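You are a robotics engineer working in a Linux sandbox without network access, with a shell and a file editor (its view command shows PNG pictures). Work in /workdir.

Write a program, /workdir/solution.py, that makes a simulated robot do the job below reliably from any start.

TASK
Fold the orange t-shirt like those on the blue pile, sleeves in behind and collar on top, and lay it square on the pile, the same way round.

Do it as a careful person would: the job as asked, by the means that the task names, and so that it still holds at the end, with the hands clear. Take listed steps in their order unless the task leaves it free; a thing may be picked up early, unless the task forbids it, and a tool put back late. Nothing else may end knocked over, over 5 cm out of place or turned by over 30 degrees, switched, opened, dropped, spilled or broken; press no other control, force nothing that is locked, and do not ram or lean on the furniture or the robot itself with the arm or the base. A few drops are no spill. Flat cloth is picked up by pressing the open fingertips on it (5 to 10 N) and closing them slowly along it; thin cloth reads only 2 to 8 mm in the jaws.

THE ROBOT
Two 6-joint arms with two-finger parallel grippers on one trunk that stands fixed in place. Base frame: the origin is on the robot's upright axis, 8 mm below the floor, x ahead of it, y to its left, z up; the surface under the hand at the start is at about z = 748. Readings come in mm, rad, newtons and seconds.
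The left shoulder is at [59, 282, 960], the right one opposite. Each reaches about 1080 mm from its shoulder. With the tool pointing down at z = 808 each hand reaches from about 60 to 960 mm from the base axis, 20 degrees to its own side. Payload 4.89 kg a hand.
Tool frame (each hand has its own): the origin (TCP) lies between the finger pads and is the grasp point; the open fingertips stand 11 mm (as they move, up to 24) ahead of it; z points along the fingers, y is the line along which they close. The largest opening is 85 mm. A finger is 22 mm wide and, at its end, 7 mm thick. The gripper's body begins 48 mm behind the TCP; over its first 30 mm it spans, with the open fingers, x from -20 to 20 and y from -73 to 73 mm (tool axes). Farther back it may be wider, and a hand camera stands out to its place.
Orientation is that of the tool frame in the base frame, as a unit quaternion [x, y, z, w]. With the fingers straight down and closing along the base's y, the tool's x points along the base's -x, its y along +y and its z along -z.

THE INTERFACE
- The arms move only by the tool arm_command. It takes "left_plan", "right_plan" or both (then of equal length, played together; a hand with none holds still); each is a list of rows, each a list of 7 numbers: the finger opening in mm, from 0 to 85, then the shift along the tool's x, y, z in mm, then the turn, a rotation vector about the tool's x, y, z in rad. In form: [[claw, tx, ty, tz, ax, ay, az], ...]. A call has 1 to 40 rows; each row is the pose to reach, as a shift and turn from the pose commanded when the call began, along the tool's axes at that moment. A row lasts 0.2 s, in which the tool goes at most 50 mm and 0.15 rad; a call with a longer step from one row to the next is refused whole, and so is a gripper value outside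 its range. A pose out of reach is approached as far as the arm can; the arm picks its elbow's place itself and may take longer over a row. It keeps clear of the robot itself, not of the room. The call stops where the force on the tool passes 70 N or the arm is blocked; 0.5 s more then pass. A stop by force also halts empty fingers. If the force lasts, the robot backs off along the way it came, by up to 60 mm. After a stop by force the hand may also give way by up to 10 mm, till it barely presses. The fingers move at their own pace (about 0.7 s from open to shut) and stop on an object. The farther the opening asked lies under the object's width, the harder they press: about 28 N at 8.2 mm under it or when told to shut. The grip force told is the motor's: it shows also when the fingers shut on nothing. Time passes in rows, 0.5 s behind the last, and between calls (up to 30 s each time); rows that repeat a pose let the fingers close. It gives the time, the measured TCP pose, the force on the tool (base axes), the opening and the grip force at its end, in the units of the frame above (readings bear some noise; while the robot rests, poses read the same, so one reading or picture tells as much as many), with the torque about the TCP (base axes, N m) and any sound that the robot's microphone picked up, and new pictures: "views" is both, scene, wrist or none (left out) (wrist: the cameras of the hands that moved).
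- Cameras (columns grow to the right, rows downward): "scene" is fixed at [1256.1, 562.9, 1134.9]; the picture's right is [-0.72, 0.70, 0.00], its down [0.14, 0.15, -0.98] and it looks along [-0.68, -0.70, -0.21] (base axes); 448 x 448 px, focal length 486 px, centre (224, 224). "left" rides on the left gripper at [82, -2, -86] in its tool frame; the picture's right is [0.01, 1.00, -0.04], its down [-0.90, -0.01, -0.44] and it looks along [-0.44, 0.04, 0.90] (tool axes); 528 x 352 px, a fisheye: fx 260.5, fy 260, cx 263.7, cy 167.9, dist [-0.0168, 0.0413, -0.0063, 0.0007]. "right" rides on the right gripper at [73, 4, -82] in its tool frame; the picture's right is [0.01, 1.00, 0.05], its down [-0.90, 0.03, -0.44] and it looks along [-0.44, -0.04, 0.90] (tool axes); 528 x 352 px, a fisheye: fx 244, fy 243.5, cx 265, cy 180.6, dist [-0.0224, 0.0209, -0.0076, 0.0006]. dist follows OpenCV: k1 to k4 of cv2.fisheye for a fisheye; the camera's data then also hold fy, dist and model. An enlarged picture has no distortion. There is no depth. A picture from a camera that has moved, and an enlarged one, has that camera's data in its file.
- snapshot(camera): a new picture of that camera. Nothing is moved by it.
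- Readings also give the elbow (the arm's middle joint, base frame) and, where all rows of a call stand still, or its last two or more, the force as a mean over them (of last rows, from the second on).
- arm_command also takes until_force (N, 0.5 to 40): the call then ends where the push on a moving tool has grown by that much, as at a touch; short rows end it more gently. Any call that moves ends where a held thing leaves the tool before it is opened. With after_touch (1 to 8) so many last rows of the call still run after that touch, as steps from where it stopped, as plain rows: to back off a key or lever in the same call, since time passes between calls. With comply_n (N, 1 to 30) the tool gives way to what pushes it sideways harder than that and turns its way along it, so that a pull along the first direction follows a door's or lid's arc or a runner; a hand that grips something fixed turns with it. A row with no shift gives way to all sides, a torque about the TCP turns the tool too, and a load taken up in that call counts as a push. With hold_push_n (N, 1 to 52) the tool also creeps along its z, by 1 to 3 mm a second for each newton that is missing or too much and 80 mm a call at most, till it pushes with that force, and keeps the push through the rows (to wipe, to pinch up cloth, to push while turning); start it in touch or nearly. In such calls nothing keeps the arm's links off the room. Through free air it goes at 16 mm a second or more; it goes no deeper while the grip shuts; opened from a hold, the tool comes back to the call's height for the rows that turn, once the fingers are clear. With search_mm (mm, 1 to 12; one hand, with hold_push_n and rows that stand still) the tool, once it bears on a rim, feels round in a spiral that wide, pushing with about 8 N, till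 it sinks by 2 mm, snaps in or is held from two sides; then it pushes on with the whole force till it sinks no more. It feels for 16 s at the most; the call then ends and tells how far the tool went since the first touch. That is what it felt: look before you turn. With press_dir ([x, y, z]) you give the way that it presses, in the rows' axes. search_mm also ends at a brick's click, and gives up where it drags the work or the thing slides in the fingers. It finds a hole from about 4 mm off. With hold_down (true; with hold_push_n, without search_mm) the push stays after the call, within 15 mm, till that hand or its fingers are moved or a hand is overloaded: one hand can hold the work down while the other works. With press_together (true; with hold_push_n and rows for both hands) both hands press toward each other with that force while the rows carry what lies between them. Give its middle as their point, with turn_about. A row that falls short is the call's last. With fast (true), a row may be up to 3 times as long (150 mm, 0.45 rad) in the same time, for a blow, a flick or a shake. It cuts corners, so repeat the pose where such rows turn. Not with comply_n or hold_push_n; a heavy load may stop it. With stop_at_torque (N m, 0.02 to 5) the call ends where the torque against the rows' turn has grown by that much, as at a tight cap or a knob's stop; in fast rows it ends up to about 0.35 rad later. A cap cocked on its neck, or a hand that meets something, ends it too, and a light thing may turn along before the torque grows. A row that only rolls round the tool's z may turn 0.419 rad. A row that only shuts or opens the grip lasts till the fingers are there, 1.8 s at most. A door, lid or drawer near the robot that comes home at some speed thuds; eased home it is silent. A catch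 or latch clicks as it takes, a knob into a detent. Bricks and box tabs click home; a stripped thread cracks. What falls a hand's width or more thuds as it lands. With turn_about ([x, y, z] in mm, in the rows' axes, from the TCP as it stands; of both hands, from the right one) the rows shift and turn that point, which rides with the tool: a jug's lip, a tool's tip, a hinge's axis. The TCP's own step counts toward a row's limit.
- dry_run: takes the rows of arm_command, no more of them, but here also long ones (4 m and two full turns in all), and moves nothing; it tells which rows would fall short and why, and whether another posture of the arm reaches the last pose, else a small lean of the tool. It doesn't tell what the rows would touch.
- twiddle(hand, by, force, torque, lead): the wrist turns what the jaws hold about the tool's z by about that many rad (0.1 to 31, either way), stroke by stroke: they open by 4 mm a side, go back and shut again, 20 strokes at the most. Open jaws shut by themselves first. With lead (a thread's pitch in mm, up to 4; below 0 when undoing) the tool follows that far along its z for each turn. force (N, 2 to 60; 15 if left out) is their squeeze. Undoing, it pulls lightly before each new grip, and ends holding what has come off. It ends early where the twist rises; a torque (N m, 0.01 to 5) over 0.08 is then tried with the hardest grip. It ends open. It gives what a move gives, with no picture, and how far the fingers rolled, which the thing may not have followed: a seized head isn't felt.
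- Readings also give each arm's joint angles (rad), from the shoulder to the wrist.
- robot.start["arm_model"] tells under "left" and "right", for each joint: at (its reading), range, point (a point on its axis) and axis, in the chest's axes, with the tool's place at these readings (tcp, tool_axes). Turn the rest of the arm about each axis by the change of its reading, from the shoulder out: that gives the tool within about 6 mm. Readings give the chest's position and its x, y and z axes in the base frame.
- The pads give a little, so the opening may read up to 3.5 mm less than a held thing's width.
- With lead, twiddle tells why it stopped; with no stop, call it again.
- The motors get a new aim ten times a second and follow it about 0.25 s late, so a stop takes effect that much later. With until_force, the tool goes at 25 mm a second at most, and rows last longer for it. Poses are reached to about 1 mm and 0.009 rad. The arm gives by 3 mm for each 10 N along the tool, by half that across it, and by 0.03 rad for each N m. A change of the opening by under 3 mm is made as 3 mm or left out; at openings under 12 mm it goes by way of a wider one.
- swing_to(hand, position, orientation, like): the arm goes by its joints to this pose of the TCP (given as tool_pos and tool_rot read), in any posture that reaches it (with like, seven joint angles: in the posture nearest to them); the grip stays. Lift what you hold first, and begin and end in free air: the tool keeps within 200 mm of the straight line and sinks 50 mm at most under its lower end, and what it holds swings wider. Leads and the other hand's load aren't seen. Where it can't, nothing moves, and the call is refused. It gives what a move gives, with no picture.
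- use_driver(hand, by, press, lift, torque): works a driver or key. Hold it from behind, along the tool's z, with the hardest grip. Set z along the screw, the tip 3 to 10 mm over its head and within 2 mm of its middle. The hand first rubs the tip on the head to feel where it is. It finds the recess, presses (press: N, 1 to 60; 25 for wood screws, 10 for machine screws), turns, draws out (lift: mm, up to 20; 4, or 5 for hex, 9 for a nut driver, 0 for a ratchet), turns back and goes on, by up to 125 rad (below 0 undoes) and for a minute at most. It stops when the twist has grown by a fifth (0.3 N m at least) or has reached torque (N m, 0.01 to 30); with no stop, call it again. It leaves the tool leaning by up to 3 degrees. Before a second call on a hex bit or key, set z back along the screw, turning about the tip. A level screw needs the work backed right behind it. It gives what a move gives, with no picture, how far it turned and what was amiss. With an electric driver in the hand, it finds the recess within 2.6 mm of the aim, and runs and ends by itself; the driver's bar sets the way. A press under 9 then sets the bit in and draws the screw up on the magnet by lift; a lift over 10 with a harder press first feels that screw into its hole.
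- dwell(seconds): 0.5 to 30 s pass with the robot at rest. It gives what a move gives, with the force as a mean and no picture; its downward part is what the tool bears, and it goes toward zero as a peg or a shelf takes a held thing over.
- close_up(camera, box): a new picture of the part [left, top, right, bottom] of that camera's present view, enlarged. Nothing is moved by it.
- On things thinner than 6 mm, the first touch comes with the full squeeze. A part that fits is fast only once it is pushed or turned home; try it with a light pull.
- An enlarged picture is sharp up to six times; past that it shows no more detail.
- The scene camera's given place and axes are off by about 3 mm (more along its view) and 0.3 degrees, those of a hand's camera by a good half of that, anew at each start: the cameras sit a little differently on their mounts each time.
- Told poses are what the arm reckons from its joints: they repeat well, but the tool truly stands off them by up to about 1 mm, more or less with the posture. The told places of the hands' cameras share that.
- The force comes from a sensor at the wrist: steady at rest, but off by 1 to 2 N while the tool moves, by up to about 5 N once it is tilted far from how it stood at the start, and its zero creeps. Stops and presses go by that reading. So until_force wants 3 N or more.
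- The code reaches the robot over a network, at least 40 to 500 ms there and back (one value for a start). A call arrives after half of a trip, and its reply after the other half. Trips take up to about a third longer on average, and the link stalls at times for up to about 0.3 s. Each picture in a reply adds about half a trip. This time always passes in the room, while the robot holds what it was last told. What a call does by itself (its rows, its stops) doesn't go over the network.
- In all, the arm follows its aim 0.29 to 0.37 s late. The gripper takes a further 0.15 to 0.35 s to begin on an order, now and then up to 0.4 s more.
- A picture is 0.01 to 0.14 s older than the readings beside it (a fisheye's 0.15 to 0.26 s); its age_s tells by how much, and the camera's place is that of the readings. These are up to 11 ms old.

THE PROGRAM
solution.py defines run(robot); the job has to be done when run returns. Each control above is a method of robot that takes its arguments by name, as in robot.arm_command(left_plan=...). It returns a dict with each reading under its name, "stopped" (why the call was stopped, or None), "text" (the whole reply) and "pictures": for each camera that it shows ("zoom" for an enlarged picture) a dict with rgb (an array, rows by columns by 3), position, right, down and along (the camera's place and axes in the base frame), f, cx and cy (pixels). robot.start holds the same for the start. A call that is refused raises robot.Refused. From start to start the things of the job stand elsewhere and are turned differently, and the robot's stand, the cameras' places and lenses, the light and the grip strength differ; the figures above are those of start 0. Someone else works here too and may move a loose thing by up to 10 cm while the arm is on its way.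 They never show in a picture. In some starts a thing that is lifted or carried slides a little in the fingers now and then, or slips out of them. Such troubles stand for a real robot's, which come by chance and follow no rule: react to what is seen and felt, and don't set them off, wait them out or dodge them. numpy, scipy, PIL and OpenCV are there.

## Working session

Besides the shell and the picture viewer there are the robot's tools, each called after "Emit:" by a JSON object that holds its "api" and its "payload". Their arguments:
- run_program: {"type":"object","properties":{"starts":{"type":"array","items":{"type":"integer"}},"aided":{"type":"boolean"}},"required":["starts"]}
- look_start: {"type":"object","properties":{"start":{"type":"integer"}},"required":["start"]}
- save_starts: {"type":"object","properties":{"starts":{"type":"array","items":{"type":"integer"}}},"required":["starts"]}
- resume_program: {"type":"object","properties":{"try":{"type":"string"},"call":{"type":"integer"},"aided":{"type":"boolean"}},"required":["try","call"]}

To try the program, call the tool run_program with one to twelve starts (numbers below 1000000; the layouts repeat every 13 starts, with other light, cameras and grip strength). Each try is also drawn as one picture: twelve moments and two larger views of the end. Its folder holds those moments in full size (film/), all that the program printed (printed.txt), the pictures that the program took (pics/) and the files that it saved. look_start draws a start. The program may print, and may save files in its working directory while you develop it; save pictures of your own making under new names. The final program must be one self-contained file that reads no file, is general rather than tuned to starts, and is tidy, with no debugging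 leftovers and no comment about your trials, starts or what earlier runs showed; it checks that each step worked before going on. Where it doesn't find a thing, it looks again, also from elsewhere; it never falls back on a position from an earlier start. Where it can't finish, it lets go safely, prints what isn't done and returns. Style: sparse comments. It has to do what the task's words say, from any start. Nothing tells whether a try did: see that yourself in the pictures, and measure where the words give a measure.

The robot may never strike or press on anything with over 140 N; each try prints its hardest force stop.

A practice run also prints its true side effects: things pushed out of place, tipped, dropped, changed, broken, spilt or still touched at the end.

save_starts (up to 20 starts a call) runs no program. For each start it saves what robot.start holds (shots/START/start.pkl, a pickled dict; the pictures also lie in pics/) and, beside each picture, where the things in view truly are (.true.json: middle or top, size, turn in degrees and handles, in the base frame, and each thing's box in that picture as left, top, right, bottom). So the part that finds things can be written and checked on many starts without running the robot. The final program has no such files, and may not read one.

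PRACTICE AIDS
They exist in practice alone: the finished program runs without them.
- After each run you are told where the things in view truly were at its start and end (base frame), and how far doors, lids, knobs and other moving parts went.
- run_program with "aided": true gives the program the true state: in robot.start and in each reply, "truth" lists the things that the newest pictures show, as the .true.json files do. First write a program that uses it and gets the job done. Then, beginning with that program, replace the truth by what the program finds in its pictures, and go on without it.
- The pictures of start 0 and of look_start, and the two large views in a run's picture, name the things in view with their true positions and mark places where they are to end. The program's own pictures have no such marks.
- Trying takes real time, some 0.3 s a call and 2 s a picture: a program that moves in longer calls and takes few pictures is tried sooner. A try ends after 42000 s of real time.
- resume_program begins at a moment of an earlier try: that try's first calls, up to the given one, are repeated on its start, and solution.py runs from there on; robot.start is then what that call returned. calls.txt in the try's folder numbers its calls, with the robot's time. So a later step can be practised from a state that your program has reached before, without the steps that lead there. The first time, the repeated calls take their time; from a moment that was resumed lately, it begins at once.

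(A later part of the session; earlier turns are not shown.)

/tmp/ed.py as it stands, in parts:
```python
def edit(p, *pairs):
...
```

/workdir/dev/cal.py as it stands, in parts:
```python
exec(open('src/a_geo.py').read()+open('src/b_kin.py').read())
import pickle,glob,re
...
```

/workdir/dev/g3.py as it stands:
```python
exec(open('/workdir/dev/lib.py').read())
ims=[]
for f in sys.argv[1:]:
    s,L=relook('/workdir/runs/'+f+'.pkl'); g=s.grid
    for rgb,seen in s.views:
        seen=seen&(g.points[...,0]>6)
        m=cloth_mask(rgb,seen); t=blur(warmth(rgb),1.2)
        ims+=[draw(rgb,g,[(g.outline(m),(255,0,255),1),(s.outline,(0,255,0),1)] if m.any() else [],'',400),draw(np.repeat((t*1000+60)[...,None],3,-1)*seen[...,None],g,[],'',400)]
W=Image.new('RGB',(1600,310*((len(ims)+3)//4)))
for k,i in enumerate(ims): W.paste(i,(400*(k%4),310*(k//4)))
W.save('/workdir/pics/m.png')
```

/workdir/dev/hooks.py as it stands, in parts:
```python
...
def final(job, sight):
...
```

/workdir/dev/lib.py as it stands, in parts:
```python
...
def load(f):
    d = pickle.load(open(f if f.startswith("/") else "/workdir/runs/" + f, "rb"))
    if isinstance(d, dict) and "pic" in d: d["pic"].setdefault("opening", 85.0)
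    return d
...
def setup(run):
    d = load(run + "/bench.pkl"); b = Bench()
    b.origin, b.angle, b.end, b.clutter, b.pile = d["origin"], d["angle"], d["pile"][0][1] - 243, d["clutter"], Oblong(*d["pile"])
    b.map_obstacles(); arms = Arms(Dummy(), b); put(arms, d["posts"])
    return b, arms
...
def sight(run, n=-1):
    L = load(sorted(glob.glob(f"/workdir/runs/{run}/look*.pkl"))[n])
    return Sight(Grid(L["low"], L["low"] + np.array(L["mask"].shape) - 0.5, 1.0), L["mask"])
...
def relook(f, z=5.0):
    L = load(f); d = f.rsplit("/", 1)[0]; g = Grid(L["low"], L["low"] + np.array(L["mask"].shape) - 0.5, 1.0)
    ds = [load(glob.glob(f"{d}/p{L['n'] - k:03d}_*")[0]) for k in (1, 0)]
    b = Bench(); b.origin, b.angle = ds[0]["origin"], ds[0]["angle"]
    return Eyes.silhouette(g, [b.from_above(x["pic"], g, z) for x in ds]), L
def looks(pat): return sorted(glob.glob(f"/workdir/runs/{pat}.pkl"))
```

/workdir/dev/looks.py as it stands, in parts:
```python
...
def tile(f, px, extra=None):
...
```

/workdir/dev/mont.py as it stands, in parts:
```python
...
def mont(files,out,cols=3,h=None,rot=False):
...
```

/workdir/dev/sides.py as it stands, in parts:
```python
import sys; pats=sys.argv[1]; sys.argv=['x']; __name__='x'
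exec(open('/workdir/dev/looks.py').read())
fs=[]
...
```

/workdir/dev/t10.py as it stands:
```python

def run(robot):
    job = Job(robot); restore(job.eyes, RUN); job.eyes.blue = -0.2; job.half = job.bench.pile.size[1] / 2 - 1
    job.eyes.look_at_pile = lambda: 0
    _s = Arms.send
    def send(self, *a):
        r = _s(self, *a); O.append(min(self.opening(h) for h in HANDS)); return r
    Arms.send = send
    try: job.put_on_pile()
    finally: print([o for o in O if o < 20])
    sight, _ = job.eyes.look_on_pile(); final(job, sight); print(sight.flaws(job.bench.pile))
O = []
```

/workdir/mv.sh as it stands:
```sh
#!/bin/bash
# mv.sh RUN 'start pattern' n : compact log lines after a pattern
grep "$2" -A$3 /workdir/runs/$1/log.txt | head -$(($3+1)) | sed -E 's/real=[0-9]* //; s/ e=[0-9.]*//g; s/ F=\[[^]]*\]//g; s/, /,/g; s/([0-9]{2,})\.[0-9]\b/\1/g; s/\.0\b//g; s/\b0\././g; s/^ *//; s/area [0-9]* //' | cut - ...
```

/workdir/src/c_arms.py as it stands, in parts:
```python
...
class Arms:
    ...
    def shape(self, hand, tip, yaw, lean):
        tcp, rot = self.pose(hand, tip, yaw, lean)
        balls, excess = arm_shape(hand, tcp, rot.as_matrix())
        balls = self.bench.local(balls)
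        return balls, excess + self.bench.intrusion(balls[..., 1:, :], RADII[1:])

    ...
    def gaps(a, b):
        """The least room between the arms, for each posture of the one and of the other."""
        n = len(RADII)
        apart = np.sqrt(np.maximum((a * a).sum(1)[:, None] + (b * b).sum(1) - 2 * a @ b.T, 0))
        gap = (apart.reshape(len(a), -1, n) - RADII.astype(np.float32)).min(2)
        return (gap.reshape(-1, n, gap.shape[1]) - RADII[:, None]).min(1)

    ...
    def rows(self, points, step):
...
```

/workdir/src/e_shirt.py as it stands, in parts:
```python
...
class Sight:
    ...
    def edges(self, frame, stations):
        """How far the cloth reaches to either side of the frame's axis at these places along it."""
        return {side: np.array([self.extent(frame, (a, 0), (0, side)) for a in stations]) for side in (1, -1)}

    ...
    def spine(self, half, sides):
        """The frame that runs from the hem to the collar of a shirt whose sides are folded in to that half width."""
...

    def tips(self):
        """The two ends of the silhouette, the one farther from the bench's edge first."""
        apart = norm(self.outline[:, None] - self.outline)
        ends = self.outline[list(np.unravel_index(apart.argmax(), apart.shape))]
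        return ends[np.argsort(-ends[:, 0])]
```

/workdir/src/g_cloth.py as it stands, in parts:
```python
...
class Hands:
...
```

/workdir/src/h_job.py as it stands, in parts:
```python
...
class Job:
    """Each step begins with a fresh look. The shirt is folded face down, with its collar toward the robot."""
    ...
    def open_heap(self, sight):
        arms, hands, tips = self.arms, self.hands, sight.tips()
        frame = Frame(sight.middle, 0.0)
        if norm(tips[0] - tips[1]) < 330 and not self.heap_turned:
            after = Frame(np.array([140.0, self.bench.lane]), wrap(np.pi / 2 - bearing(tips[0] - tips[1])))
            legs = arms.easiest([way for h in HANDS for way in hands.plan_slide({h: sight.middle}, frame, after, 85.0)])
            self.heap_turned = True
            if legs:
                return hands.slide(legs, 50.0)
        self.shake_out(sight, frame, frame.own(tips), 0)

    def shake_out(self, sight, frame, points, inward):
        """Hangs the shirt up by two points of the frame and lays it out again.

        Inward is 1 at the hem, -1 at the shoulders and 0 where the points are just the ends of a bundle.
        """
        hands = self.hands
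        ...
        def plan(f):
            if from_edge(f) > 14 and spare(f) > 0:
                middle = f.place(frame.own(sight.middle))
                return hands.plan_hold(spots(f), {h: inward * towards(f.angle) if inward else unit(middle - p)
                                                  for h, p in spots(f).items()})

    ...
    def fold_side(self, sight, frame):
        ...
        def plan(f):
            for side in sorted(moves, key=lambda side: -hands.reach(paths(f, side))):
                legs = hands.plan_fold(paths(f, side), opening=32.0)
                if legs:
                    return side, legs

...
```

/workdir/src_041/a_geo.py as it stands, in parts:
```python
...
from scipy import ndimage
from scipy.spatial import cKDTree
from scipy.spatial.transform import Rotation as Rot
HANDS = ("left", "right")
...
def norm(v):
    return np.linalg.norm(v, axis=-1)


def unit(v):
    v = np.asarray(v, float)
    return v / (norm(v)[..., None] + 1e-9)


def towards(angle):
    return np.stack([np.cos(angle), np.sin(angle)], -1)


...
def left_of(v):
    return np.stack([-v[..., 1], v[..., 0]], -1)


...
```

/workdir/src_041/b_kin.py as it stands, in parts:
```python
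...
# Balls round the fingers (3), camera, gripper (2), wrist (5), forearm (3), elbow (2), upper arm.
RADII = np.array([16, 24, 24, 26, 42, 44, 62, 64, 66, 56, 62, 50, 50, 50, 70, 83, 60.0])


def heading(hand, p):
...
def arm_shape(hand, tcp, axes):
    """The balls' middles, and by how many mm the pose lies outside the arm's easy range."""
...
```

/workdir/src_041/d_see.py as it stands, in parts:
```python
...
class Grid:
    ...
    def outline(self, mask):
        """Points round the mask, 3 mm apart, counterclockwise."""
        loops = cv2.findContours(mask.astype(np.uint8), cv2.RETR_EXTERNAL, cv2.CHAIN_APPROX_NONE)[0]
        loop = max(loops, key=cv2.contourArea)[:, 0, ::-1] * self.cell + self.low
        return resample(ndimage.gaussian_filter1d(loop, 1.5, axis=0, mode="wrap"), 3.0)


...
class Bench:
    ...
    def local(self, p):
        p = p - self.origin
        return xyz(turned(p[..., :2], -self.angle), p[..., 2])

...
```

View /workdir/runs/042_start153/film.png

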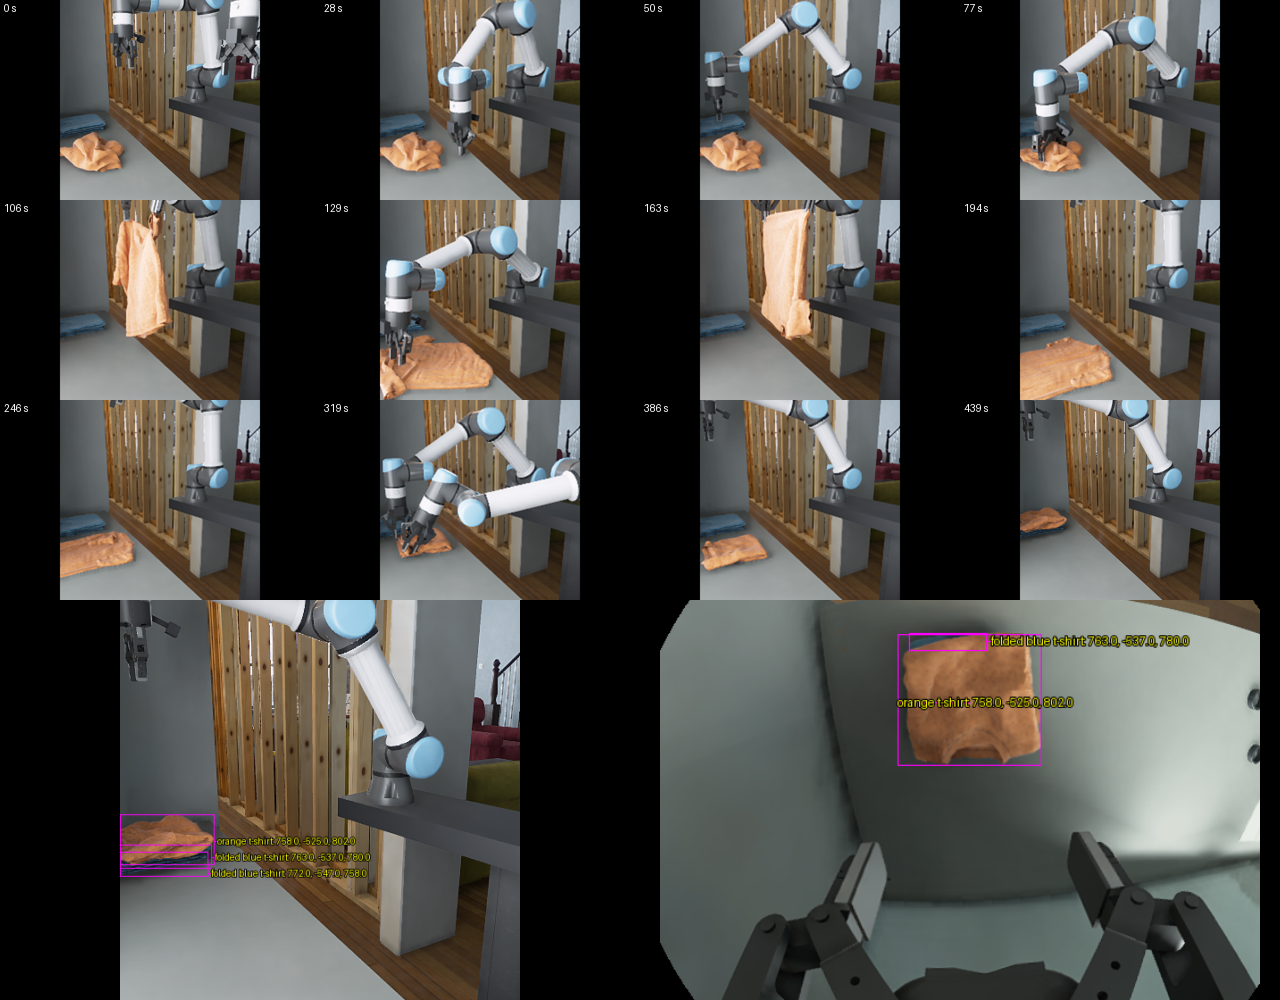

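```bash
cd /workdir; python3 - <<'E'
from PIL import Image
a=Image.open('pics/m.png').crop((0,0,600,300)); b=Image.open('runs/042_start153/final.png').resize((300,300))
W=Image.new('RGB',(900,300)); W.paste(a,(0,0)); W.paste(b,(600,0)); W.save('pics/m.png')
E
```

```text
(no output)
```

View /workdir/pics/m.png

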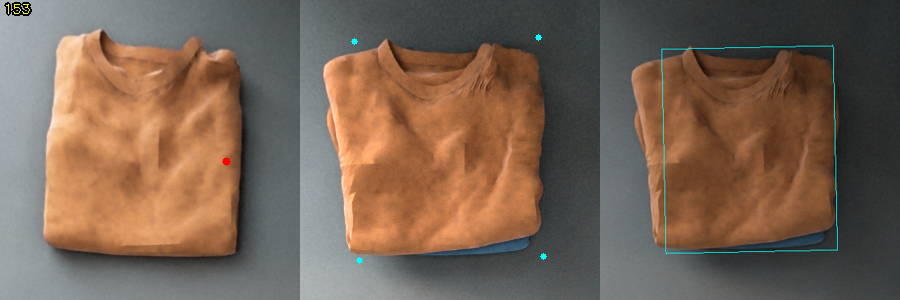

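```bash
cd /workdir; cat dev/strips.py; python3 dev/strips.py '041*' v | cut -c1-200
```

```text
exec(open('/workdir/dev/lib.py').read())
A=[];ST=[-45,-70,-100,-140,-220,-320,-400]
for d in [d for p in sys.argv[1].split(',') for d in sorted(glob.glob('/workdir/runs/'+p))]:
    L=open(d+'/log.txt').read().split('\n')
    for k in [i for i,l in enumerate(L) if l.startswith('MARK half')]:
        n=int([l for l in L[:k] if l.startswith('LOOK')][-1].split()[1]); K=load(f"{d}/look{n:03d}.pkl")
        s=Sight(Grid(K["low"], K["low"] + np.array(K["mask"].shape) - 0.5, 1.0), K["mask"]); f=s.spine(87,[1,-1])
        off=f.own(K['truth'][4,:2])[1] if K['truth'] is not None else 0
        e=s.edges(f,ST)
        j=[i for i in range(k) if L[i].startswith('MARK side')][-2]; m=load(f"{d}/mark{int([l for l in L[:j] if l.startswith('LOOK')][-1].split()[1]):03d}.pkl")[0][-1][0]
        first=int(np.sign(m[1,1]-m[0,1]))
        a,b=e[first]-first*off,e[-first]+first*off; A.append([a,b])
        if len(sys.argv)>2: print(d[-3:],first,f'{off:.0f}',a.round().astype(int),b.round().astype(int))
A=np.array(A); print(ST,len(A)); print(np.median(A,0).round()); print(A.std(0).round()); print('diff sd',(A[:,0]-A[:,1]).std(0).round(),'sum sd',A.sum(1).std(0).round())
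143 -1 1 [ 95 100  99  99  99  92  87] [81 82 83 82 83 82 82]
145 1 7 [75 76 79 79 82 80 74] [98 99 99 98 96 95 91]
146 -1 -5 [103 103  99  96  92  84  80] [60 60 63 66 72 78 83]
147 1 6 [91 91 89 88 86 83 77] [66 69 71 76 86 88 88]
148 1 2 [79 79 79 81 82 84 84] [91 95 93 92 91 90 89]
149 1 3 [95 94 92 89 88 87 85] [95 96 96 96 94 93 87]
152 1 2 [86 88 88 87 84 80 75] [97 98 97 97 92 85 83]
153 1 10 [98 97 95 89 82 77 69] [ 96  98 100 103 106  99  93]
154 1 -0 [90 89 89 86 84 83 82] [88 89 87 89 89 87 79]
155 -1 6 [87 89 91 89 93 94 92] [81 82 83 82 84 82 79]
157 1 4 [83 84 82 82 83 82 80] [69 79 81 85 92 90 89]
[-45, -70, -100, -140, -220, -320, -400] 11
[[90. 89. 89. 88. 84. 83. 80.]
 [88. 89. 87. 89. 91. 88. 87.]]
[[ 8.  8.  7.  6.  5.  5.  6.]
 [13. 12. 11. 10.  8.  6.  5.]]
diff sd [17. 18. 15. 14. 12. 10. 10.] sum sd [12. 11. 11.  9.  6.  5.  5.]
```

```bash
cd /workdir; python3 dev/stacks.py '041*' 190 >/dev/null && echo ok
```

```text
ok
```

View /workdir/pics/m.png

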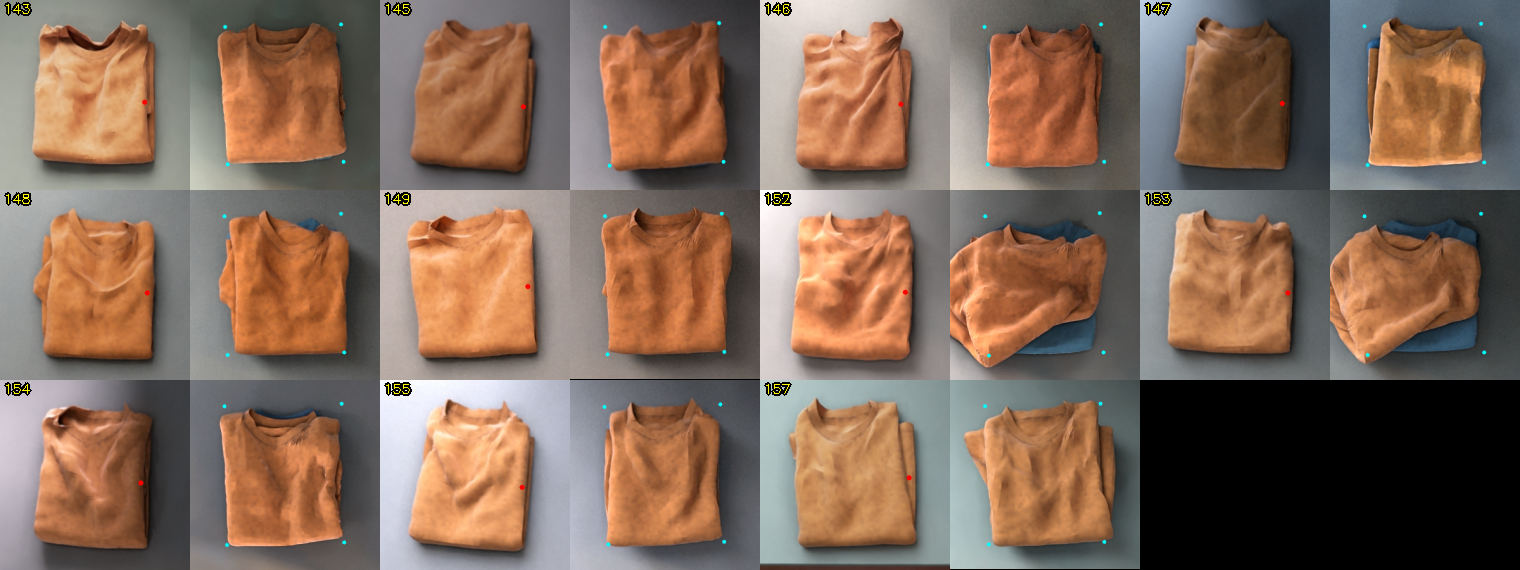

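```bash
cd /workdir; cat dev/creases2.py; python3 dev/creases2.py '041*' | cut -c1-170
```

```text
exec(open('/workdir/dev/lib.py').read())
import re,os
pat=re.compile(r"l: (\[.*?\]) y=(\S+) ln=(\[.*?\]).*F=(\[.*?\]) o=(\S+) r: (\[.*?\]) y=(\S+) ln=(\[.*?\]).*F=(\[.*?\]) o=(\S+)")
def S(d,l):
    L=load(f"{d}/look{int(l.split()[1]):03d}.pkl"); return Sight(Grid(L["low"], L["low"] + np.array(L["mask"].shape) - 0.5, 1.0), L["mask"])
R=[]
for d in sorted(glob.glob('/workdir/runs/'+sys.argv[1])):
    run=d.split('/')[-1]; L=open(d+'/log.txt').read().split('\n')
    for k in [i for i,l in enumerate(L) if l.startswith('MARK side')]:
        e=next((i for i in range(k,len(L)) if L[i].startswith('LOOK')),None)
        if e is None or any('SETBACK' in l for l in L[k:e]): continue
        M=[[eval(x) for x in pat.search(l).groups()] for l in L[k+1:e] if pat.search(l)]
        i=0 if M[0][0][0]<M[0][5][0] else 5
        r=next((j for j in range(2,len(M)) if M[j][4]>15 and M[j][9]>15),None)
        if r is None: continue
        s1=S(d,L[e])
        for j in (i,5-i):
            p,q=np.array(M[0][j][:2]),np.array(M[r][j][:2]); w=unit(q-p); f=Frame((p+q)/2,bearing(-w))
            if norm(p-q)<60: continue
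            err=np.median([s1.extent(f,(-40,c),(1,0)) for c in ((-30,0,30) if j==i else (0,))])-40
            R.append((run[9:],j!=i,err,norm(p-q),abs(towards(M[0][j+1])@w),np.array(M[0][j+2])@w,np.array(M[r][j+2])@w,M[r-1][j+4],M[r][j+3][2]))
A=np.array([r[1:] for r in R],float)
for hem in (0,1):
    B=A[A[:,0]==hem]; print('hem' if hem else 'chest',len(B),B[:,1].mean().round(1),B[:,1].std().round(1))
    if hem or len(sys.argv)>2: print(' | '.join(f"{b[1]:.0f} s{b[2]:.0f} al{b[3]:.1f} p{b[4]:.1f} e{b[5]:.1f} o{b[6]} F{b[7]:.0f}" for b in B[np.argsort(B[:,1])]))
    X=np.c_[np.ones(len(B)),B[:,2]-(130 if hem else 260),B[:,3],B[:,4],B[:,5]]
    c=np.linalg.lstsq(X,B[:,1],rcond=None)[0]; print('const span along pitch endpitch',c.round(2),(B[:,1]-X@c).std().round(1))
chest 26 -5.5 7.6
const span along pitch endpitch [ -2.35  -0.03 -23.93   2.03  -9.91] 4.3
hem 26 -6.6 11.7
-32 s91 al0.7 p-0.4 e-0.3 o2.7 F0 | -28 s86 al0.7 p-0.4 e-0.3 o3.1 F1 | -26 s74 al0.7 p-0.4 e-0.3 o3.3 F0 | -24 s109 al0.7 p-0.4 e-0.2 o2.8 F0 | -22 s66 al0.9 p-0.7 e-0.4
const span along pitch endpitch [  1.22   0.18 -10.31  22.29  -2.2 ] 6.0
```

```bash
cd /workdir; python3 dev/creases2.py '041*' v | sed -n 2p; python3 dev/creases2.py '03[567]*' v | sed -n '1p;3p;4p;6p';  python3 dev/creases2.py '03[567]*' v | sed -n 2p | cut -c1-900
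```

```text
-28 s163 al0.9 p-0.5 e-0.2 o4.9 F1 | -20 s250 al0.4 p0.2 e0.2 o4.1 F-1 | -18 s228 al0.7 p-0.4 e-0.0 o3.6 F-0 | -14 s259 al0.4 p-0.1 e-0.0 o1.9 F1 | -12 s160 al0.4 p0.1 e0.1 o4.0 F1 | -8 s229 al0.4 p0.1 e0.0 o3.5 F0 | -8 s125 al0.0 p0.1 e0.0 o4.8 F0 | -6 s246 al0.4 p-0.1 e-0.1 o2.2 F0 | -6 s259 al0.0 p0.1 e0.2 o2.9 F1 | -6 s170 al0.0 p0.1 e-0.0 o3.7 F0 | -4 s247 al0.0 p0.1 e0.0 o2.5 F0 | -4 s179 al0.4 p-0.1 e-0.0 o2.9 F0 | -4 s244 al0.0 p0.1 e0.5 o3.7 F0 | -4 s242 al0.0 p0.1 e0.2 o3.1 F0 | -4 s247 al0.0 p0.1 e-0.0 o2.7 F1 | -4 s122 al0.0 p0.1 e0.1 o3.6 F1 | -4 s154 al0.4 p-0.1 e-0.1 o2.9 F0 | -2 s154 al0.4 p0.1 e0.1 o4.3 F0 | -2 s181 al0.4 p-0.1 e-0.0 o2.8 F-1 | -0 s185 al0.0 p0.1 e0.0 o2.3 F0 | 0 s240 al0.0 p0.1 e0.2 o3.2 F2 | 2 s186 al0.0 p0.1 e-0.0 o3.2 F0 | 2 s192 al0.0 p0.0 e-0.1 o2.0 F0 | 4 s118 al0.0 p0.1 e-0.1 o3.2 F1 | 4 s133 al0.0 p0.1 e0.1 o3.3 F-1 | 8 s168 al0.0 p0.1 e-0.1 o3.1 F1
chest 79 -4.0 7.3
const span along pitch endpitch [-5.770e+00 -3.000e-02  6.000e+00  3.105e+01 -6.150e+00] 6.1
hem 79 -5.8 9.1
const span along pitch endpitch [ -4.25  -0.14 -14.02  16.22  -4.8 ] 6.8
-28 s251 al0.9 p-0.5 e0.0 o3.2 F0 | -20 s260 al0.7 p-0.4 e-0.0 o1.9 F0 | -20 s166 al0.4 p0.1 e0.1 o4.0 F0 | -18 s247 al0.0 p0.1 e0.2 o3.5 F-0 | -18 s128 al0.7 p-0.4 e-0.3 o4.4 F-1 | -18 s239 al0.7 p-0.4 e-0.2 o2.6 F1 | -18 s253 al0.7 p-0.4 e-0.0 o2.4 F-0 | -16 s233 al0.9 p-0.6 e-0.0 o4.4 F1 | -14 s101 al0.7 p-0.4 e-0.3 o4.7 F1 | -12 s177 al0.0 p0.1 e0.0 o2.8 F-0 | -10 s258 al0.0 p0.1 e0.1 o2.1 F0 | -10 s255 al0.4 p-0.2 e-0.0 o2.0 F0 | -10 s240 al0.0 p0.1 e0.3 o3.1 F-1 | -10 s247 al0.0 p0.1 e-0.1 o2.7 F-0 | -10 s267 al0.7 p-0.4 e-0.2 o2.6 F0 | -10 s249 al0.0 p0.1 e-0.0 o2.0 F0 | -8 s262 al0.0 p0.1 e0.5 o2.3 F0 | -8 s266 al0.0 p0.0 e0.0 o2.5 F-0 | -8 s273 al0.0 p0.1 e0.3 o3.2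 F1 | -8 s270 al0.0 p0.1 e0.3 o3.3 F0 | -8 s259 al0.4 p-0.1 e-0.0 o2.7 F-0 | -8 s261 al0.0 p0.1 e0.0 o2.3 F0 | -8 s256 al0.4 p-0.2 e-0.0 o2.8 F1 | -8 s263 al0.0 p0.1 e0.0 o2.8 F0 | -6 s261 al0.0 p0.0 e0.0 o2.8 F1 | -6 
```

```bash
cd /workdir; cat dev/looks.py | head -30; python3 dev/looks.py 7 220 '041_start15[237]' -9 99 && echo ok
```

```text
# usage: looks.py cols px 'runpat' [first last]  -> pics/m.png  (each look: picture, outline, fit, truth, marks)
exec(open("/workdir/dev/lib.py").read())
import os
def get(f):
    L = pickle.load(open(f, "rb")); d = os.path.dirname(f)
    grid = Grid(L["low"], L["low"] + np.array(L["mask"].shape) - 0.5, 1.0)
    return L, Sight(grid, L["mask"]), [load(glob.glob(f"{d}/p{L['n'] - k:03d}_*")[0]) for k in (0, 1, 2)]
def tile(f, px, extra=None):
    L, s, ds = get(f)
    b = Bench(); b.origin, b.angle = ds[0]["origin"], ds[0]["angle"]
    c = (s.outline.max(0) + s.outline.min(0)) / 2; r = max(np.ptp(s.outline, axis=0).max() / 2 + 30, 170)
    g = Grid(c - r, c + r, 1.0)
    rgb, seen = b.from_above(ds[0]["pic"], g, 5.0)
    rgb = np.where(seen[..., None], rgb, b.from_above(ds[2]["pic"], g, 5.0)[0])
    items = [(s.outline[::2], (255, 0, 255), 1)]
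    label = f"{f.split('/')[-2]} {L['n']} t={L['t']:.0f} A={s.area / 1000:.0f} c={c.round().astype(int).tolist()}"
    m = f.replace("look", "mark")
    if extra:
        it, tx = extra(L, s, f); items += it; label += "\n" + tx
    elif os.path.exists(m):
        it, tx = pickle.load(open(m, "rb")); items += it; label += "\n" + tx
    if L["truth"] is not None: items.append((L["truth"], (0, 0, 255), 4, "HhSsN"))
    return draw(rgb, g, items, label, px)
if __name__ == "__main__":
    fs = []
    sl = slice(*[None if a == "-" else int(a) for a in sys.argv[4:6]]) if len(sys.argv) > 4 else slice(None)
    for pat in sys.argv[3].split(","):
        for d in sorted(glob.glob("/workdir/runs/" + pat), key=lambda d: int(d.split("start")[-1])):
            fs += sorted(glob.glob(d + "/look*.pkl"))[sl]
    mont([tile(f, int(sys.argv[2])) for f in fs], "/workdir/pics/m.png", int(sys.argv[1]))
ok
```

View /workdir/pics/m.png

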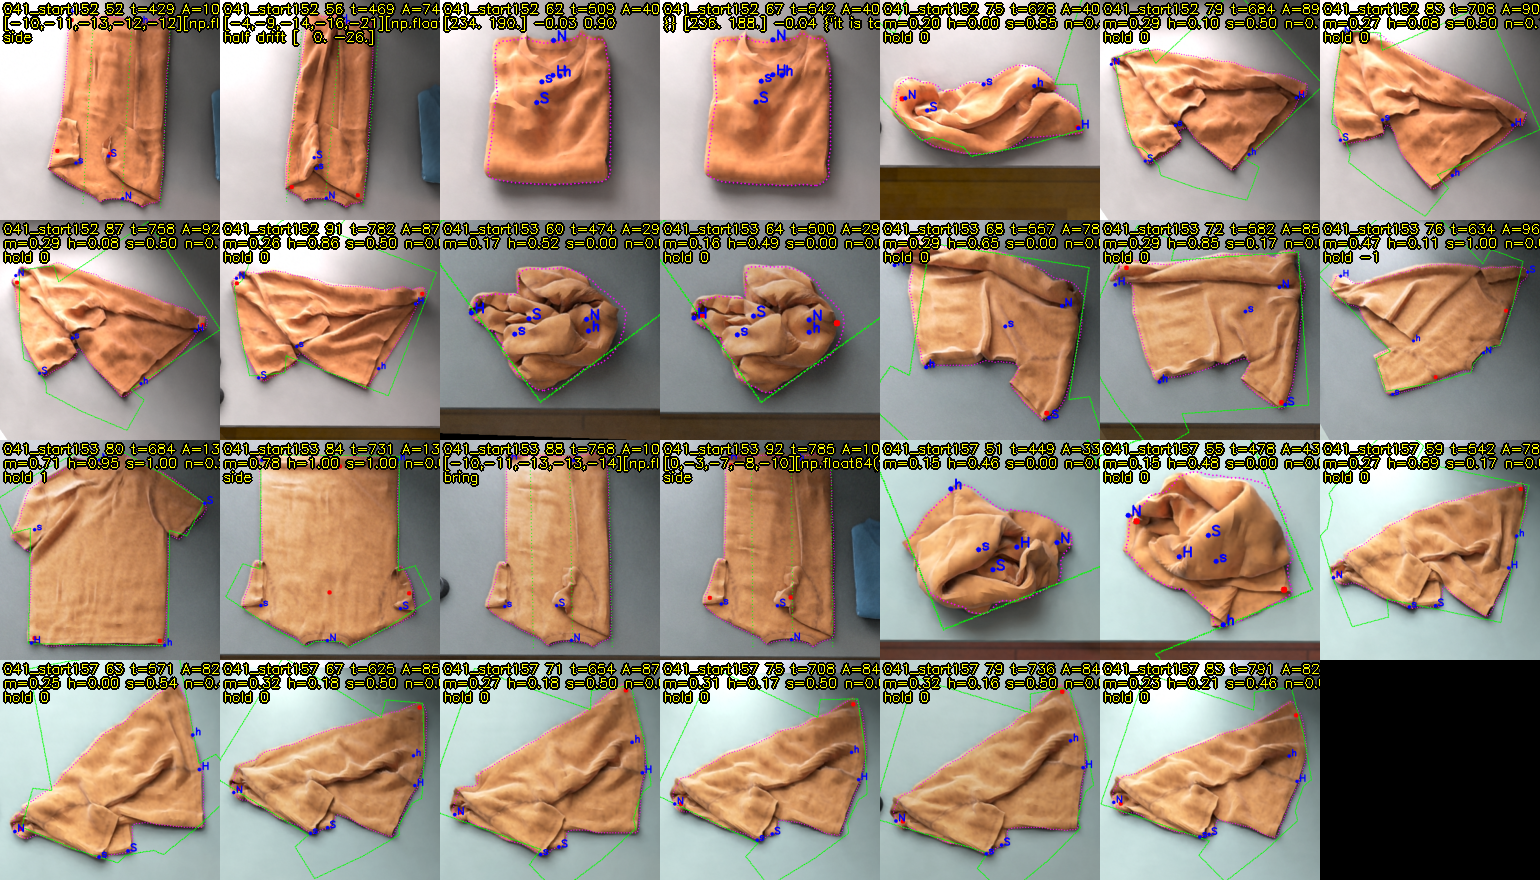

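```bash
cd /workdir
./mv.sh 041_start157 '^FINAL' 12 | tail -10 | cut -c1-130; cd dev; python3 - <<'E'
from ed import edit
edit('e_shirt.py',(("    def tips(self):",None),'''    def tips(self):
        """The two ends of the silhouette, the one farther from the bench's edge first."""
        apart = norm(self.outline[:, None] - self.outline)
        ends = self.outline[list(np.unravel_index(apart.argmax(), apart.shape))]
        return ends[np.argsort(-ends[:, 0])]

    def sleeve(self):
        """The corner next to the deepest notch, which is taken for an armpit, and the point farthest from it."""
        corners = np.sort(ConvexHull(self.outline).vertices)
        best, cuff = 25.0, None
        for a, b in zip(corners, [*corners[1:], corners[0] + len(self.outline)]):
            bay = self.outline.take(range(a, b + 1), 0, mode="wrap")
            depth = (bay - bay[0]) @ left_of(unit(bay[-1] - bay[0]))
            if depth.max() > best:
                best, cuff = depth.max(), bay[0 if 2 * depth.argmax() < len(bay) else -1]
        return None if cuff is None else np.array([cuff, self.outline[norm(self.outline - cuff).argmax()]])

    def near_corners(self):
        return self.outline[(self.outline @ towards(np.pi + np.array([-0.8, 0.8])).T).argmax(0)]
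'''))
edit('a_geo.py',("import cKDTree","import ConvexHull, cKDTree"))
E
cat > generic.py <<'E'
__name__="x"; exec(open('/workdir/dev/looks.py').read())
T=[];seen={}
for f in looks('0[34]*/look*'):
    m=f.replace('look','mark')
    if os.path.exists(m) and 'hold 0' in pickle.load(open(m,'rb'))[1]:
        L=load(f); r=f.split('/')[-2]; A=L['mask'].sum()
        if A>55000 and (r not in seen or abs(seen[r]-A)>5000):
            seen[r]=A
            def ex(L,s,f):
                sl=s.sleeve()
                return [(s.near_corners(),(0,255,0),9)]+([] if sl is None else [(sl[0],(255,0,0),12),(sl[1],(255,255,0),12)]),''
            T.append(tile(f,200,ex))
print(len(T)); mont(T[:32],'/workdir/pics/m.png',8)
E
python3 generic.py
```

```text
t=417 n=26 l: [-595,276,329] y=1.25 ln=[0,.01] o=85 r: [262,-308,46] y=-1.57 ln=[-0,-.24] o=40 
t=419 n=1 l: [-595,276,329] y=1.25 ln=[-0,-0] o=85 r: [262,-308,45] y=-1.57 ln=[-0,-.24] o=40 
t=421 n=1 l: [-595,276,329] y=1.25 ln=[-0,-0] o=85 r: [262,-309,45] y=-1.57 ln=[-0,-.24] o=3.6 
t=424 n=9 l: [-595,277,329] y=1.25 ln=[-0,-0] o=85 r: [262,-309,330] y=-1.57 ln=[.06,-.19] o=3.6 
t=433 n=40 l: [-595,276,330] y=1.25 ln=[-0,-0] o=85 r: [130,-136,90] y=-1.57 ln=[0,0] o=3.2 
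t=435 n=3 l: [-595,276,329] y=1.25 ln=[0,0] o=85 r: [130,-161,15] y=-1.57 ln=[0,0] o=3.2 
t=436 n=1 l: [-595,276,329] y=1.25 ln=[0,0] o=85 r: [130,-161,15] y=-1.57 ln=[0,0] o=40 
t=438 n=3 l: [-595,276,329] y=1.25 ln=[-0,-0] o=85 r: [130,-161,104] y=-1.57 ln=[0,0] o=40 
t=441 n=12 l: [-595,276,329] y=1.25 ln=[-0,-0] o=85 r: [174,-368,399] y=.00 ln=[.06,-0] o=85 
t=449 n=15 l: [-50,149,530] y=.00 ln=[.34,0] o=85 r: [40,-149,529] y=-.00 ln=[.27,0] o=85 
21
```

View /workdir/pics/m.png

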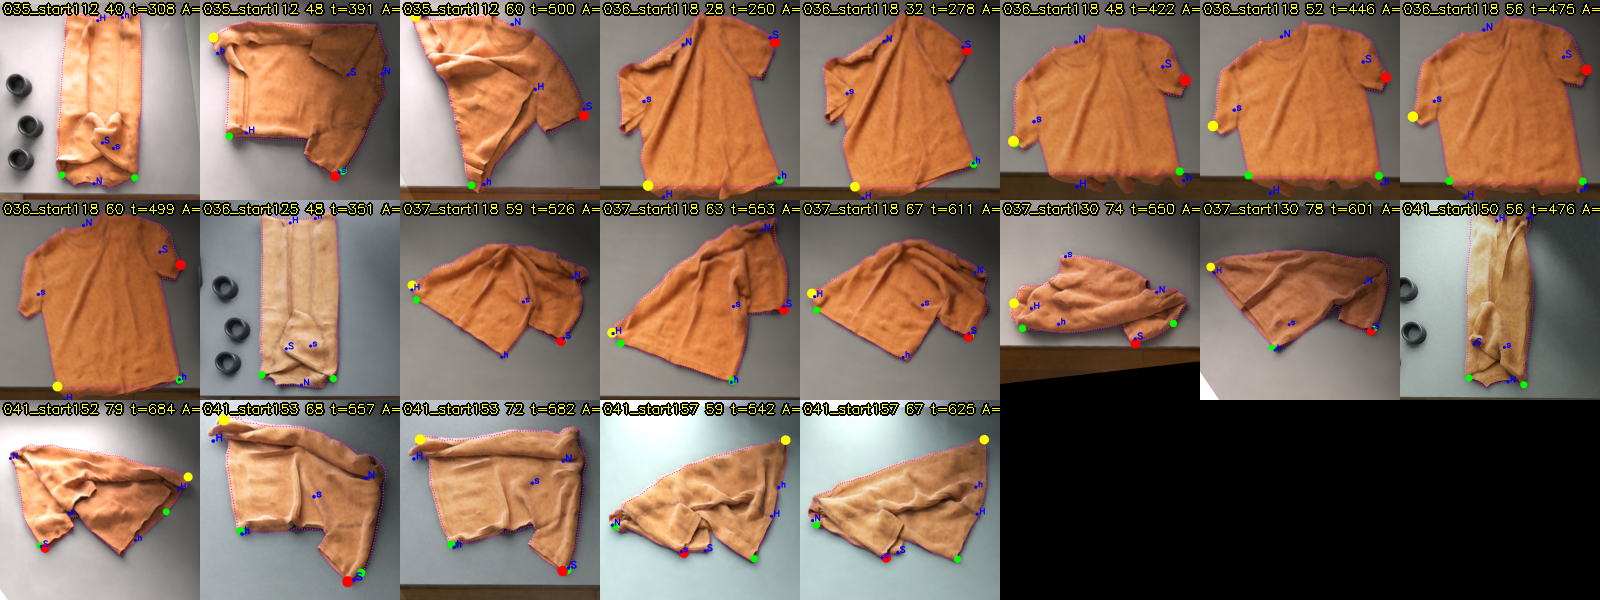

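```bash
cd /workdir/dev; python3 - <<'E'
from ed import edit
edit('h_job.py',('''                return hands.slide(legs, 50.0)
        self.shake_out''','''                return hands.slide(legs, 50.0)
        if sight.area > 55000:
            sleeve, corners = sight.sleeve(), sight.near_corners()
            if sleeve is not None and self.shakes % 4 < 3:
                tips = sleeve
            elif self.shakes % 2 and norm(corners[0] - corners[1]) > 170:
                tips = corners
        self.shake_out'''))
E
cd ..; ./mv.sh 041_start150 'LOOK 36 ' 7; python3 - <<'E'
exec(open('/workdir/dev/lib.py').read())
b,arms=setup('041_start150'); s,L=relook('/workdir/runs/041_start150/look036.pkl',8.0)
job=Job.__new__(Job); job.bench=b; job.arms=arms; job.hands=Hands(arms,b); job.half=b.pile.size[1]/2-1
mark=lambda *a:0
for sides in ([1],[-1]):
    f=s.spine(job.half,sides); w=s.edges(f,range(-240,-401,-40)); print(sides,w[sides[0]].round())
    if abs(w[sides[0]]-job.half).max()<15 and s.edges(f,[-100])[sides[0]][0]<125: job.sides=sides; F=f
def slide(legs,t=0):
    pts,fault,c=arms.plan([legs[0],legs[1],*legs[2:]]); print(fault,c,[ (h,legs[1][h].tip.round()) for h in HANDS if h in legs[1]])
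    for k,r in enumerate(arms.rows(pts,45.0)):
        B=[arm_shape(h,r[h][0],r[h][1].as_matrix())[0] for h in HANDS]; g=norm(B[0][:,None]-B[1])-RADII[:,None]-RADII
        if g.min()<25 and k<34: print(k,g.min().round(),tuple(map(int,np.unravel_index(g.argmin(),g.shape))),g[:6,:6].min().round(),b.local(r['left'][0]).round(),b.local(r['right'][0]).round())
job.hands.slide=slide; job.fold_side(s,F)
E
```

```text
LOOK 36 open .73 top 32 lane -4 [[455,-40,16],[461,-215,9],[112,-240,21],[132,-69,17],[39,-68,2]]
MARK [3,2,-1,-1,-3][np.float64(84)]
MARK bring
SETBACK stopped in row 26 (right hand): the force on the tool passed its limit at 87 N (the readings are from after the stop) (h
t=349 n=40 l: [111,-92,238] y=1.32 ln=[-.22,-.18] o=47 r: [69,-115,241] y=1.95 ln=[.62,-.02] o=50 
t=355 n=26 l: [38,147,531] y=.01 ln=[.26,.01] o=47 r: [39,-147,530] y=.01 ln=[.26,-.01] o=50 
t=357 n=1 l: [38,148,530] y=.00 ln=[.27,.01] o=85 r: [39,-148,530] y=.01 ln=[.27,-0] o=85 
LOOK 40 open .73 top 32 lane -4 [[455,-40,16],[461,-215,9],[112,-240,21],[132,-69,17],[39,-68,2]]
[1] [84. 86. 88. 88. 90.]
[-1] [86. 86. 86. 90. 90.]
0.0 3.0492228910199146 [('left', array([ 142., -237.,   28.])), ('right', array([ 70., -61.,  28.]))]
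12 13.0 (3, 4) 13.0 [ 80.  -3. 386.] [  44. -111.  386.]
13 8.0 (3, 4) 8.0 [ 84. -16. 373.] [  44. -109.  373.]
14 12.0 (3, 4) 12.0 [ 89. -29. 360.] [  43. -106.  359.]
15 15.0 (3, 4) 15.0 [ 93. -41. 347.] [  44. -104.  346.]
16 18.0 (3, 2) 18.0 [ 96. -53. 334.] [  44. -103.  332.]
17 18.0 (1, 2) 18.0 [100. -64. 321.] [  45. -102.  319.]
18 9.0 (1, 2) 9.0 [102. -73. 311.] [  45. -102.  308.]
19 3.0 (1, 2) 3.0 [105. -82. 301.] [  46. -102.  299.]
20 0.0 (1, 2) 0.0 [108. -90. 291.] [  47. -101.  290.]
21 3.0 (1, 2) 3.0 [110. -99. 282.] [ 47. -99. 281.]
22 4.0 (1, 2) 4.0 [ 112. -107.  272.] [ 48. -97. 271.]
23 9.0 (1, 2) 9.0 [ 113. -116.  262.] [ 50. -95. 262.]
24 15.0 (1, 2) 15.0 [ 115. -124.  253.] [ 51. -93. 252.]
25 18.0 (8, 6) 24.0 [ 117. -133.  243.] [ 52. -90. 243.]
26 17.0 (8, 6) 24.0 [ 120. -144.  230.] [ 53. -87. 230.]
27 17.0 (8, 6) 22.0 [ 124. -156.  217.] [ 54. -84. 217.]
28 18.0 (8, 6) 25.0 [ 127. -167.  204.] [ 56. -81. 204.]
29 21.0 (8, 6) 33.0 [ 130. -179.  191.] [ 57. -78. 191.]
30 24.0 (8, 3) 41.0 [ 134. -190.  178.] [ 58. -74. 178.]
31 21.0 (8, 3) 54.0 [ 137. -202.  164.] [ 59. -71. 165.]
32 16.0 (8, 3) 62.0 [ 140. -213.  152.] [ 60. -68. 152.]
33 13.0 (8, 3) 72.0 [ 143. -225.  139.] [ 62. -64. 139.]
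```

```bash
cd /workdir/dev; python3 - <<'E'
from ed import edit
edit('b_kin.py',("83, 60.0])\n","83, 60.0])\nBERTHS = np.r_[40, 44, 44, 30, RADII[4:]].astype(np.float32)  # toward the other arm, with room for open fingers\n"))
edit('c_arms.py',("gap = (apart.reshape(len(a), -1, n) - RADII.astype(np.float32)).min(2)","gap = (apart.reshape(len(a), -1, n) - BERTHS).min(2)"),
 ("gap.shape[1]) - RADII[:, None]).min(1)","gap.shape[1]) - BERTHS[:, None]).min(1)"))
E
cd ..; time python3 dev/ideal.py | cut -c1-170; cat dev/sides.py | head -30
```

```text
0 48.0 2h[  6. 108.]-4 side 2h[  6. -67.]-4 side pat 1h[ 31. -71.]-4 half 288 pat 1h[-195.  -10.]-4 stack [ 0. -0.][ 0. -0.] pat 14
1 18.0 side 2h[ 25. -57.]0 side pat half 273 pat 1h[-176.  -74.]0 stack [ 0.1 -0.3][0.1 0.1] pat 12
2 50.0 side side pat half 213 pat stack [ 0.3 -0. ][0.3 0.2] pat 7
3 34.0 side 2h[ 25. 159.]0 side pat half 168 pat stack [ 0. -0.][ 0. -0.] pat 8
4 46.0 side 2h[ 25. -79.]0 side pat half 168 pat 1h[-165.  -34.]0 stack [ 0. -0.][ 0. -0.] pat 12
5 -32.0 side 2h[25. 18.]0 side pat half 168 pat stack [ 0. -0.][0.  0.2] pat 7
6 10.0 side 2h[ 9. 42.]4 side pat 1h[32. 51.]4 half 168 pat stack [ 0. -0.][ 0. -0.] pat 11
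7 -2.0 side 2h[ 25. 173.]0 side pat half 168 pat stack [ 0. -0.][ 0. -0.] pat 9
8 58.0 side 2h[ 25. 233.]0 side pat half 168 pat stack [ 0. -0.][ 0. -0.] pat 8
9 44.0 side 2h[  25. -106.]0 side pat half 213 pat 1h[-147.  -44.]0 stack [-0.  -0.2][0. 0.] pat 12
10 76.0 side 2h[-14. -74.]9 side pat 1h[ 36. -67.]9 half 228 pat 1h[-154.  -44.]4 stack [ 0. -0.][ 0. -0.] pat 13
11 50.0 side side pat half 168 pat stack [ 0. -0.][0.  0.2] pat 8
12 -30.0 2h[  6. -62.]-4 side 2h[15. 65.]-11 side pat 1h[63. 51.]-11 half 243 pat stack [ 0. -0.][ 0. -0.] pat 12
import sys; pats=sys.argv[1]; sys.argv=['x']; __name__='x'
exec(open('/workdir/dev/looks.py').read())
fs=[]
for pat in pats.split(','):
  for d in sorted(glob.glob('/workdir/runs/'+pat)):
    m=[(f,load(f)[1]) for f in sorted(glob.glob(d+'/mark*.pkl'))]
    fs+=[f.replace('mark','look') for f,t in m if 'side' in t or 'half' in t][-3:]
mont([tile(f,300) for f in fs],'/workdir/pics/m.png',6)
real	2m16.156s
user	4m14.912s
sys	0m0.207s
```

```bash
cd /workdir; ./mv.sh 041_start157 'LOOK 28 ' 10; ./mv.sh 041_start150 'LOOK 48 ' 10; ./mv.sh 041_start150 'LOOK 80 ' 10; python3 dev/g3.py 041_start150/look088 && echo ok
```

```text
LOOK 28 open .73 top 34 lane 22 [[412,171,13],[456,1,20],[109,-14,18],[81,190,12],[37,-64,1]]
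MARK [-2,-4,-6,-8,-9][np.float64(91)]
MARK side
t=247 n=31 l: [94,182,.5] y=2.94 ln=[.21,-.16] o=32 r: [404,156,.5] y=-1.77 ln=[.19,.7] o=32 
t=253 n=1 l: [94,182,.5] y=2.94 ln=[.21,-.16] o=4.3 r: [404,156,.5] y=-1.77 ln=[.19,.7] o=3.6 
t=256 n=11 l: [118,56,104] y=2.94 ln=[.31,-.14] o=4.1 r: [414,105,42] y=-1.77 ln=[.18,.4] o=3.6 
t=259 n=10 l: [141,-62,24] y=2.94 ln=[.4,-.17] o=4.1 r: [416,91,11] y=-1.77 ln=[.18,.4] o=3.6 
t=261 n=1 l: [141,-62,24] y=2.94 ln=[.4,-.17] o=26 r: [416,91,11] y=-1.77 ln=[.18,.4] o=25 
t=264 n=10 l: [143,-74,113] y=2.94 ln=[.42,-.42] o=26 r: [418,80,100] y=-1.77 ln=[.18,.4] o=25 
t=274 n=40 l: [-595,276,331] y=1.25 ln=[-0,0] o=26 r: [63,4.5,30] y=.19 ln=[0,0] o=44 
t=279 n=20 l: [-595,276,330] y=1.25 ln=[-0,0] o=26 r: [153,-55,106] y=.19 ln=[0,-0] o=44 
LOOK 48 open .73 top 32 lane -4 [[450,127,10],[455,-53,9],[113,-75,21],[134,99,17],[42,100,2]]
MARK [13,11,8,6,4][np.float64(75)]
MARK side
t=425 n=27 l: [433,-50,.5] y=2.27 ln=[.45,-.4] o=32 r: [135,-94,.5] y=-.08 ln=[.13,.11] o=32 
t=429 n=1 l: [433,-50,.5] y=2.27 ln=[.45,-.4] o=.7 r: [135,-94,.5] y=-.08 ln=[.13,.11] o=3.1 
t=431 n=8 l: [433,-42,-.5] y=2.27 ln=[.45,-.48] o=44 r: [135,-94,.5] y=-.08 ln=[.13,.11] o=3.1 
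t=438 n=1 l: [433,-42,-.5] y=2.27 ln=[.45,-.48] o=4.8 r: [135,-94,.5] y=-.08 ln=[.13,.11] o=3.1 
t=441 n=10 l: [438,11,51] y=2.27 ln=[.42,-.33] o=2.7 r: [145,27,100] y=-.08 ln=[.25,.1] o=3.1 
t=444 n=8 l: [440,40,11] y=2.27 ln=[.33,-.29] o=2.7 r: [155,146,24] y=-.08 ln=[.34,.18] o=3.1 
t=446 n=1 l: [440,40,11] y=2.27 ln=[.33,-.29] o=25 r: [155,146,24] y=-.08 ln=[.34,.18] o=26 
t=448 n=5 l: [441,52,100] y=2.27 ln=[.27,-.53] o=25 r: [156,158,113] y=-.09 ln=[.24,.13] o=26 
LOOK 80 open .89 top 31 lane -4 [[469,126,9],[465,-147,9],[123,-161,23],[113,179,2],[48,1,2]]
MARK m=.79 h=.89 s=1.00 n=.09 t=16
MARK side
t=737 n=31 l: [457,135,.5] y=-.02 ln=[.48,-.13] o=31 r: [163,177,.5] y=-.02 ln=[.36,-.13] o=32 
t=739 n=1 l: [457,135,.5] y=-.02 ln=[.48,-.13] o=2.7 r: [163,177,.5] y=-.02 ln=[.36,-.13] o=3.1 
t=742 n=9 l: [455,76,48] y=-.02 ln=[.44,-.3] o=2.4 r: [161,91,70] y=-.02 ln=[.13,.06] o=3.1 
t=745 n=7 l: [454,15,11] y=-.02 ln=[.52,-.36] o=2.4 r: [159,9.9,16] y=-.02 ln=[.13,.05] o=3.1 
t=747 n=1 l: [454,15,11] y=-.02 ln=[.52,-.36] o=26 r: [159,9.9,16] y=-.02 ln=[.13,.05] o=25 
t=749 n=5 l: [454,4.1,100] y=-.02 ln=[.52,-.36] o=26 r: [158,-2.1,105] y=-.02 ln=[.13,.05] o=25 
t=754 n=17 l: [39,149,529] y=.00 ln=[.27,0] o=85 r: [40,-150,529] y=.00 ln=[.27,-0] o=85 
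LOOK 84 open .7 top 26 lane -4 [[466,0,10],[468,-142,9],[126,-162,23],[122,-12,18],[52,3,2]]
ok
```

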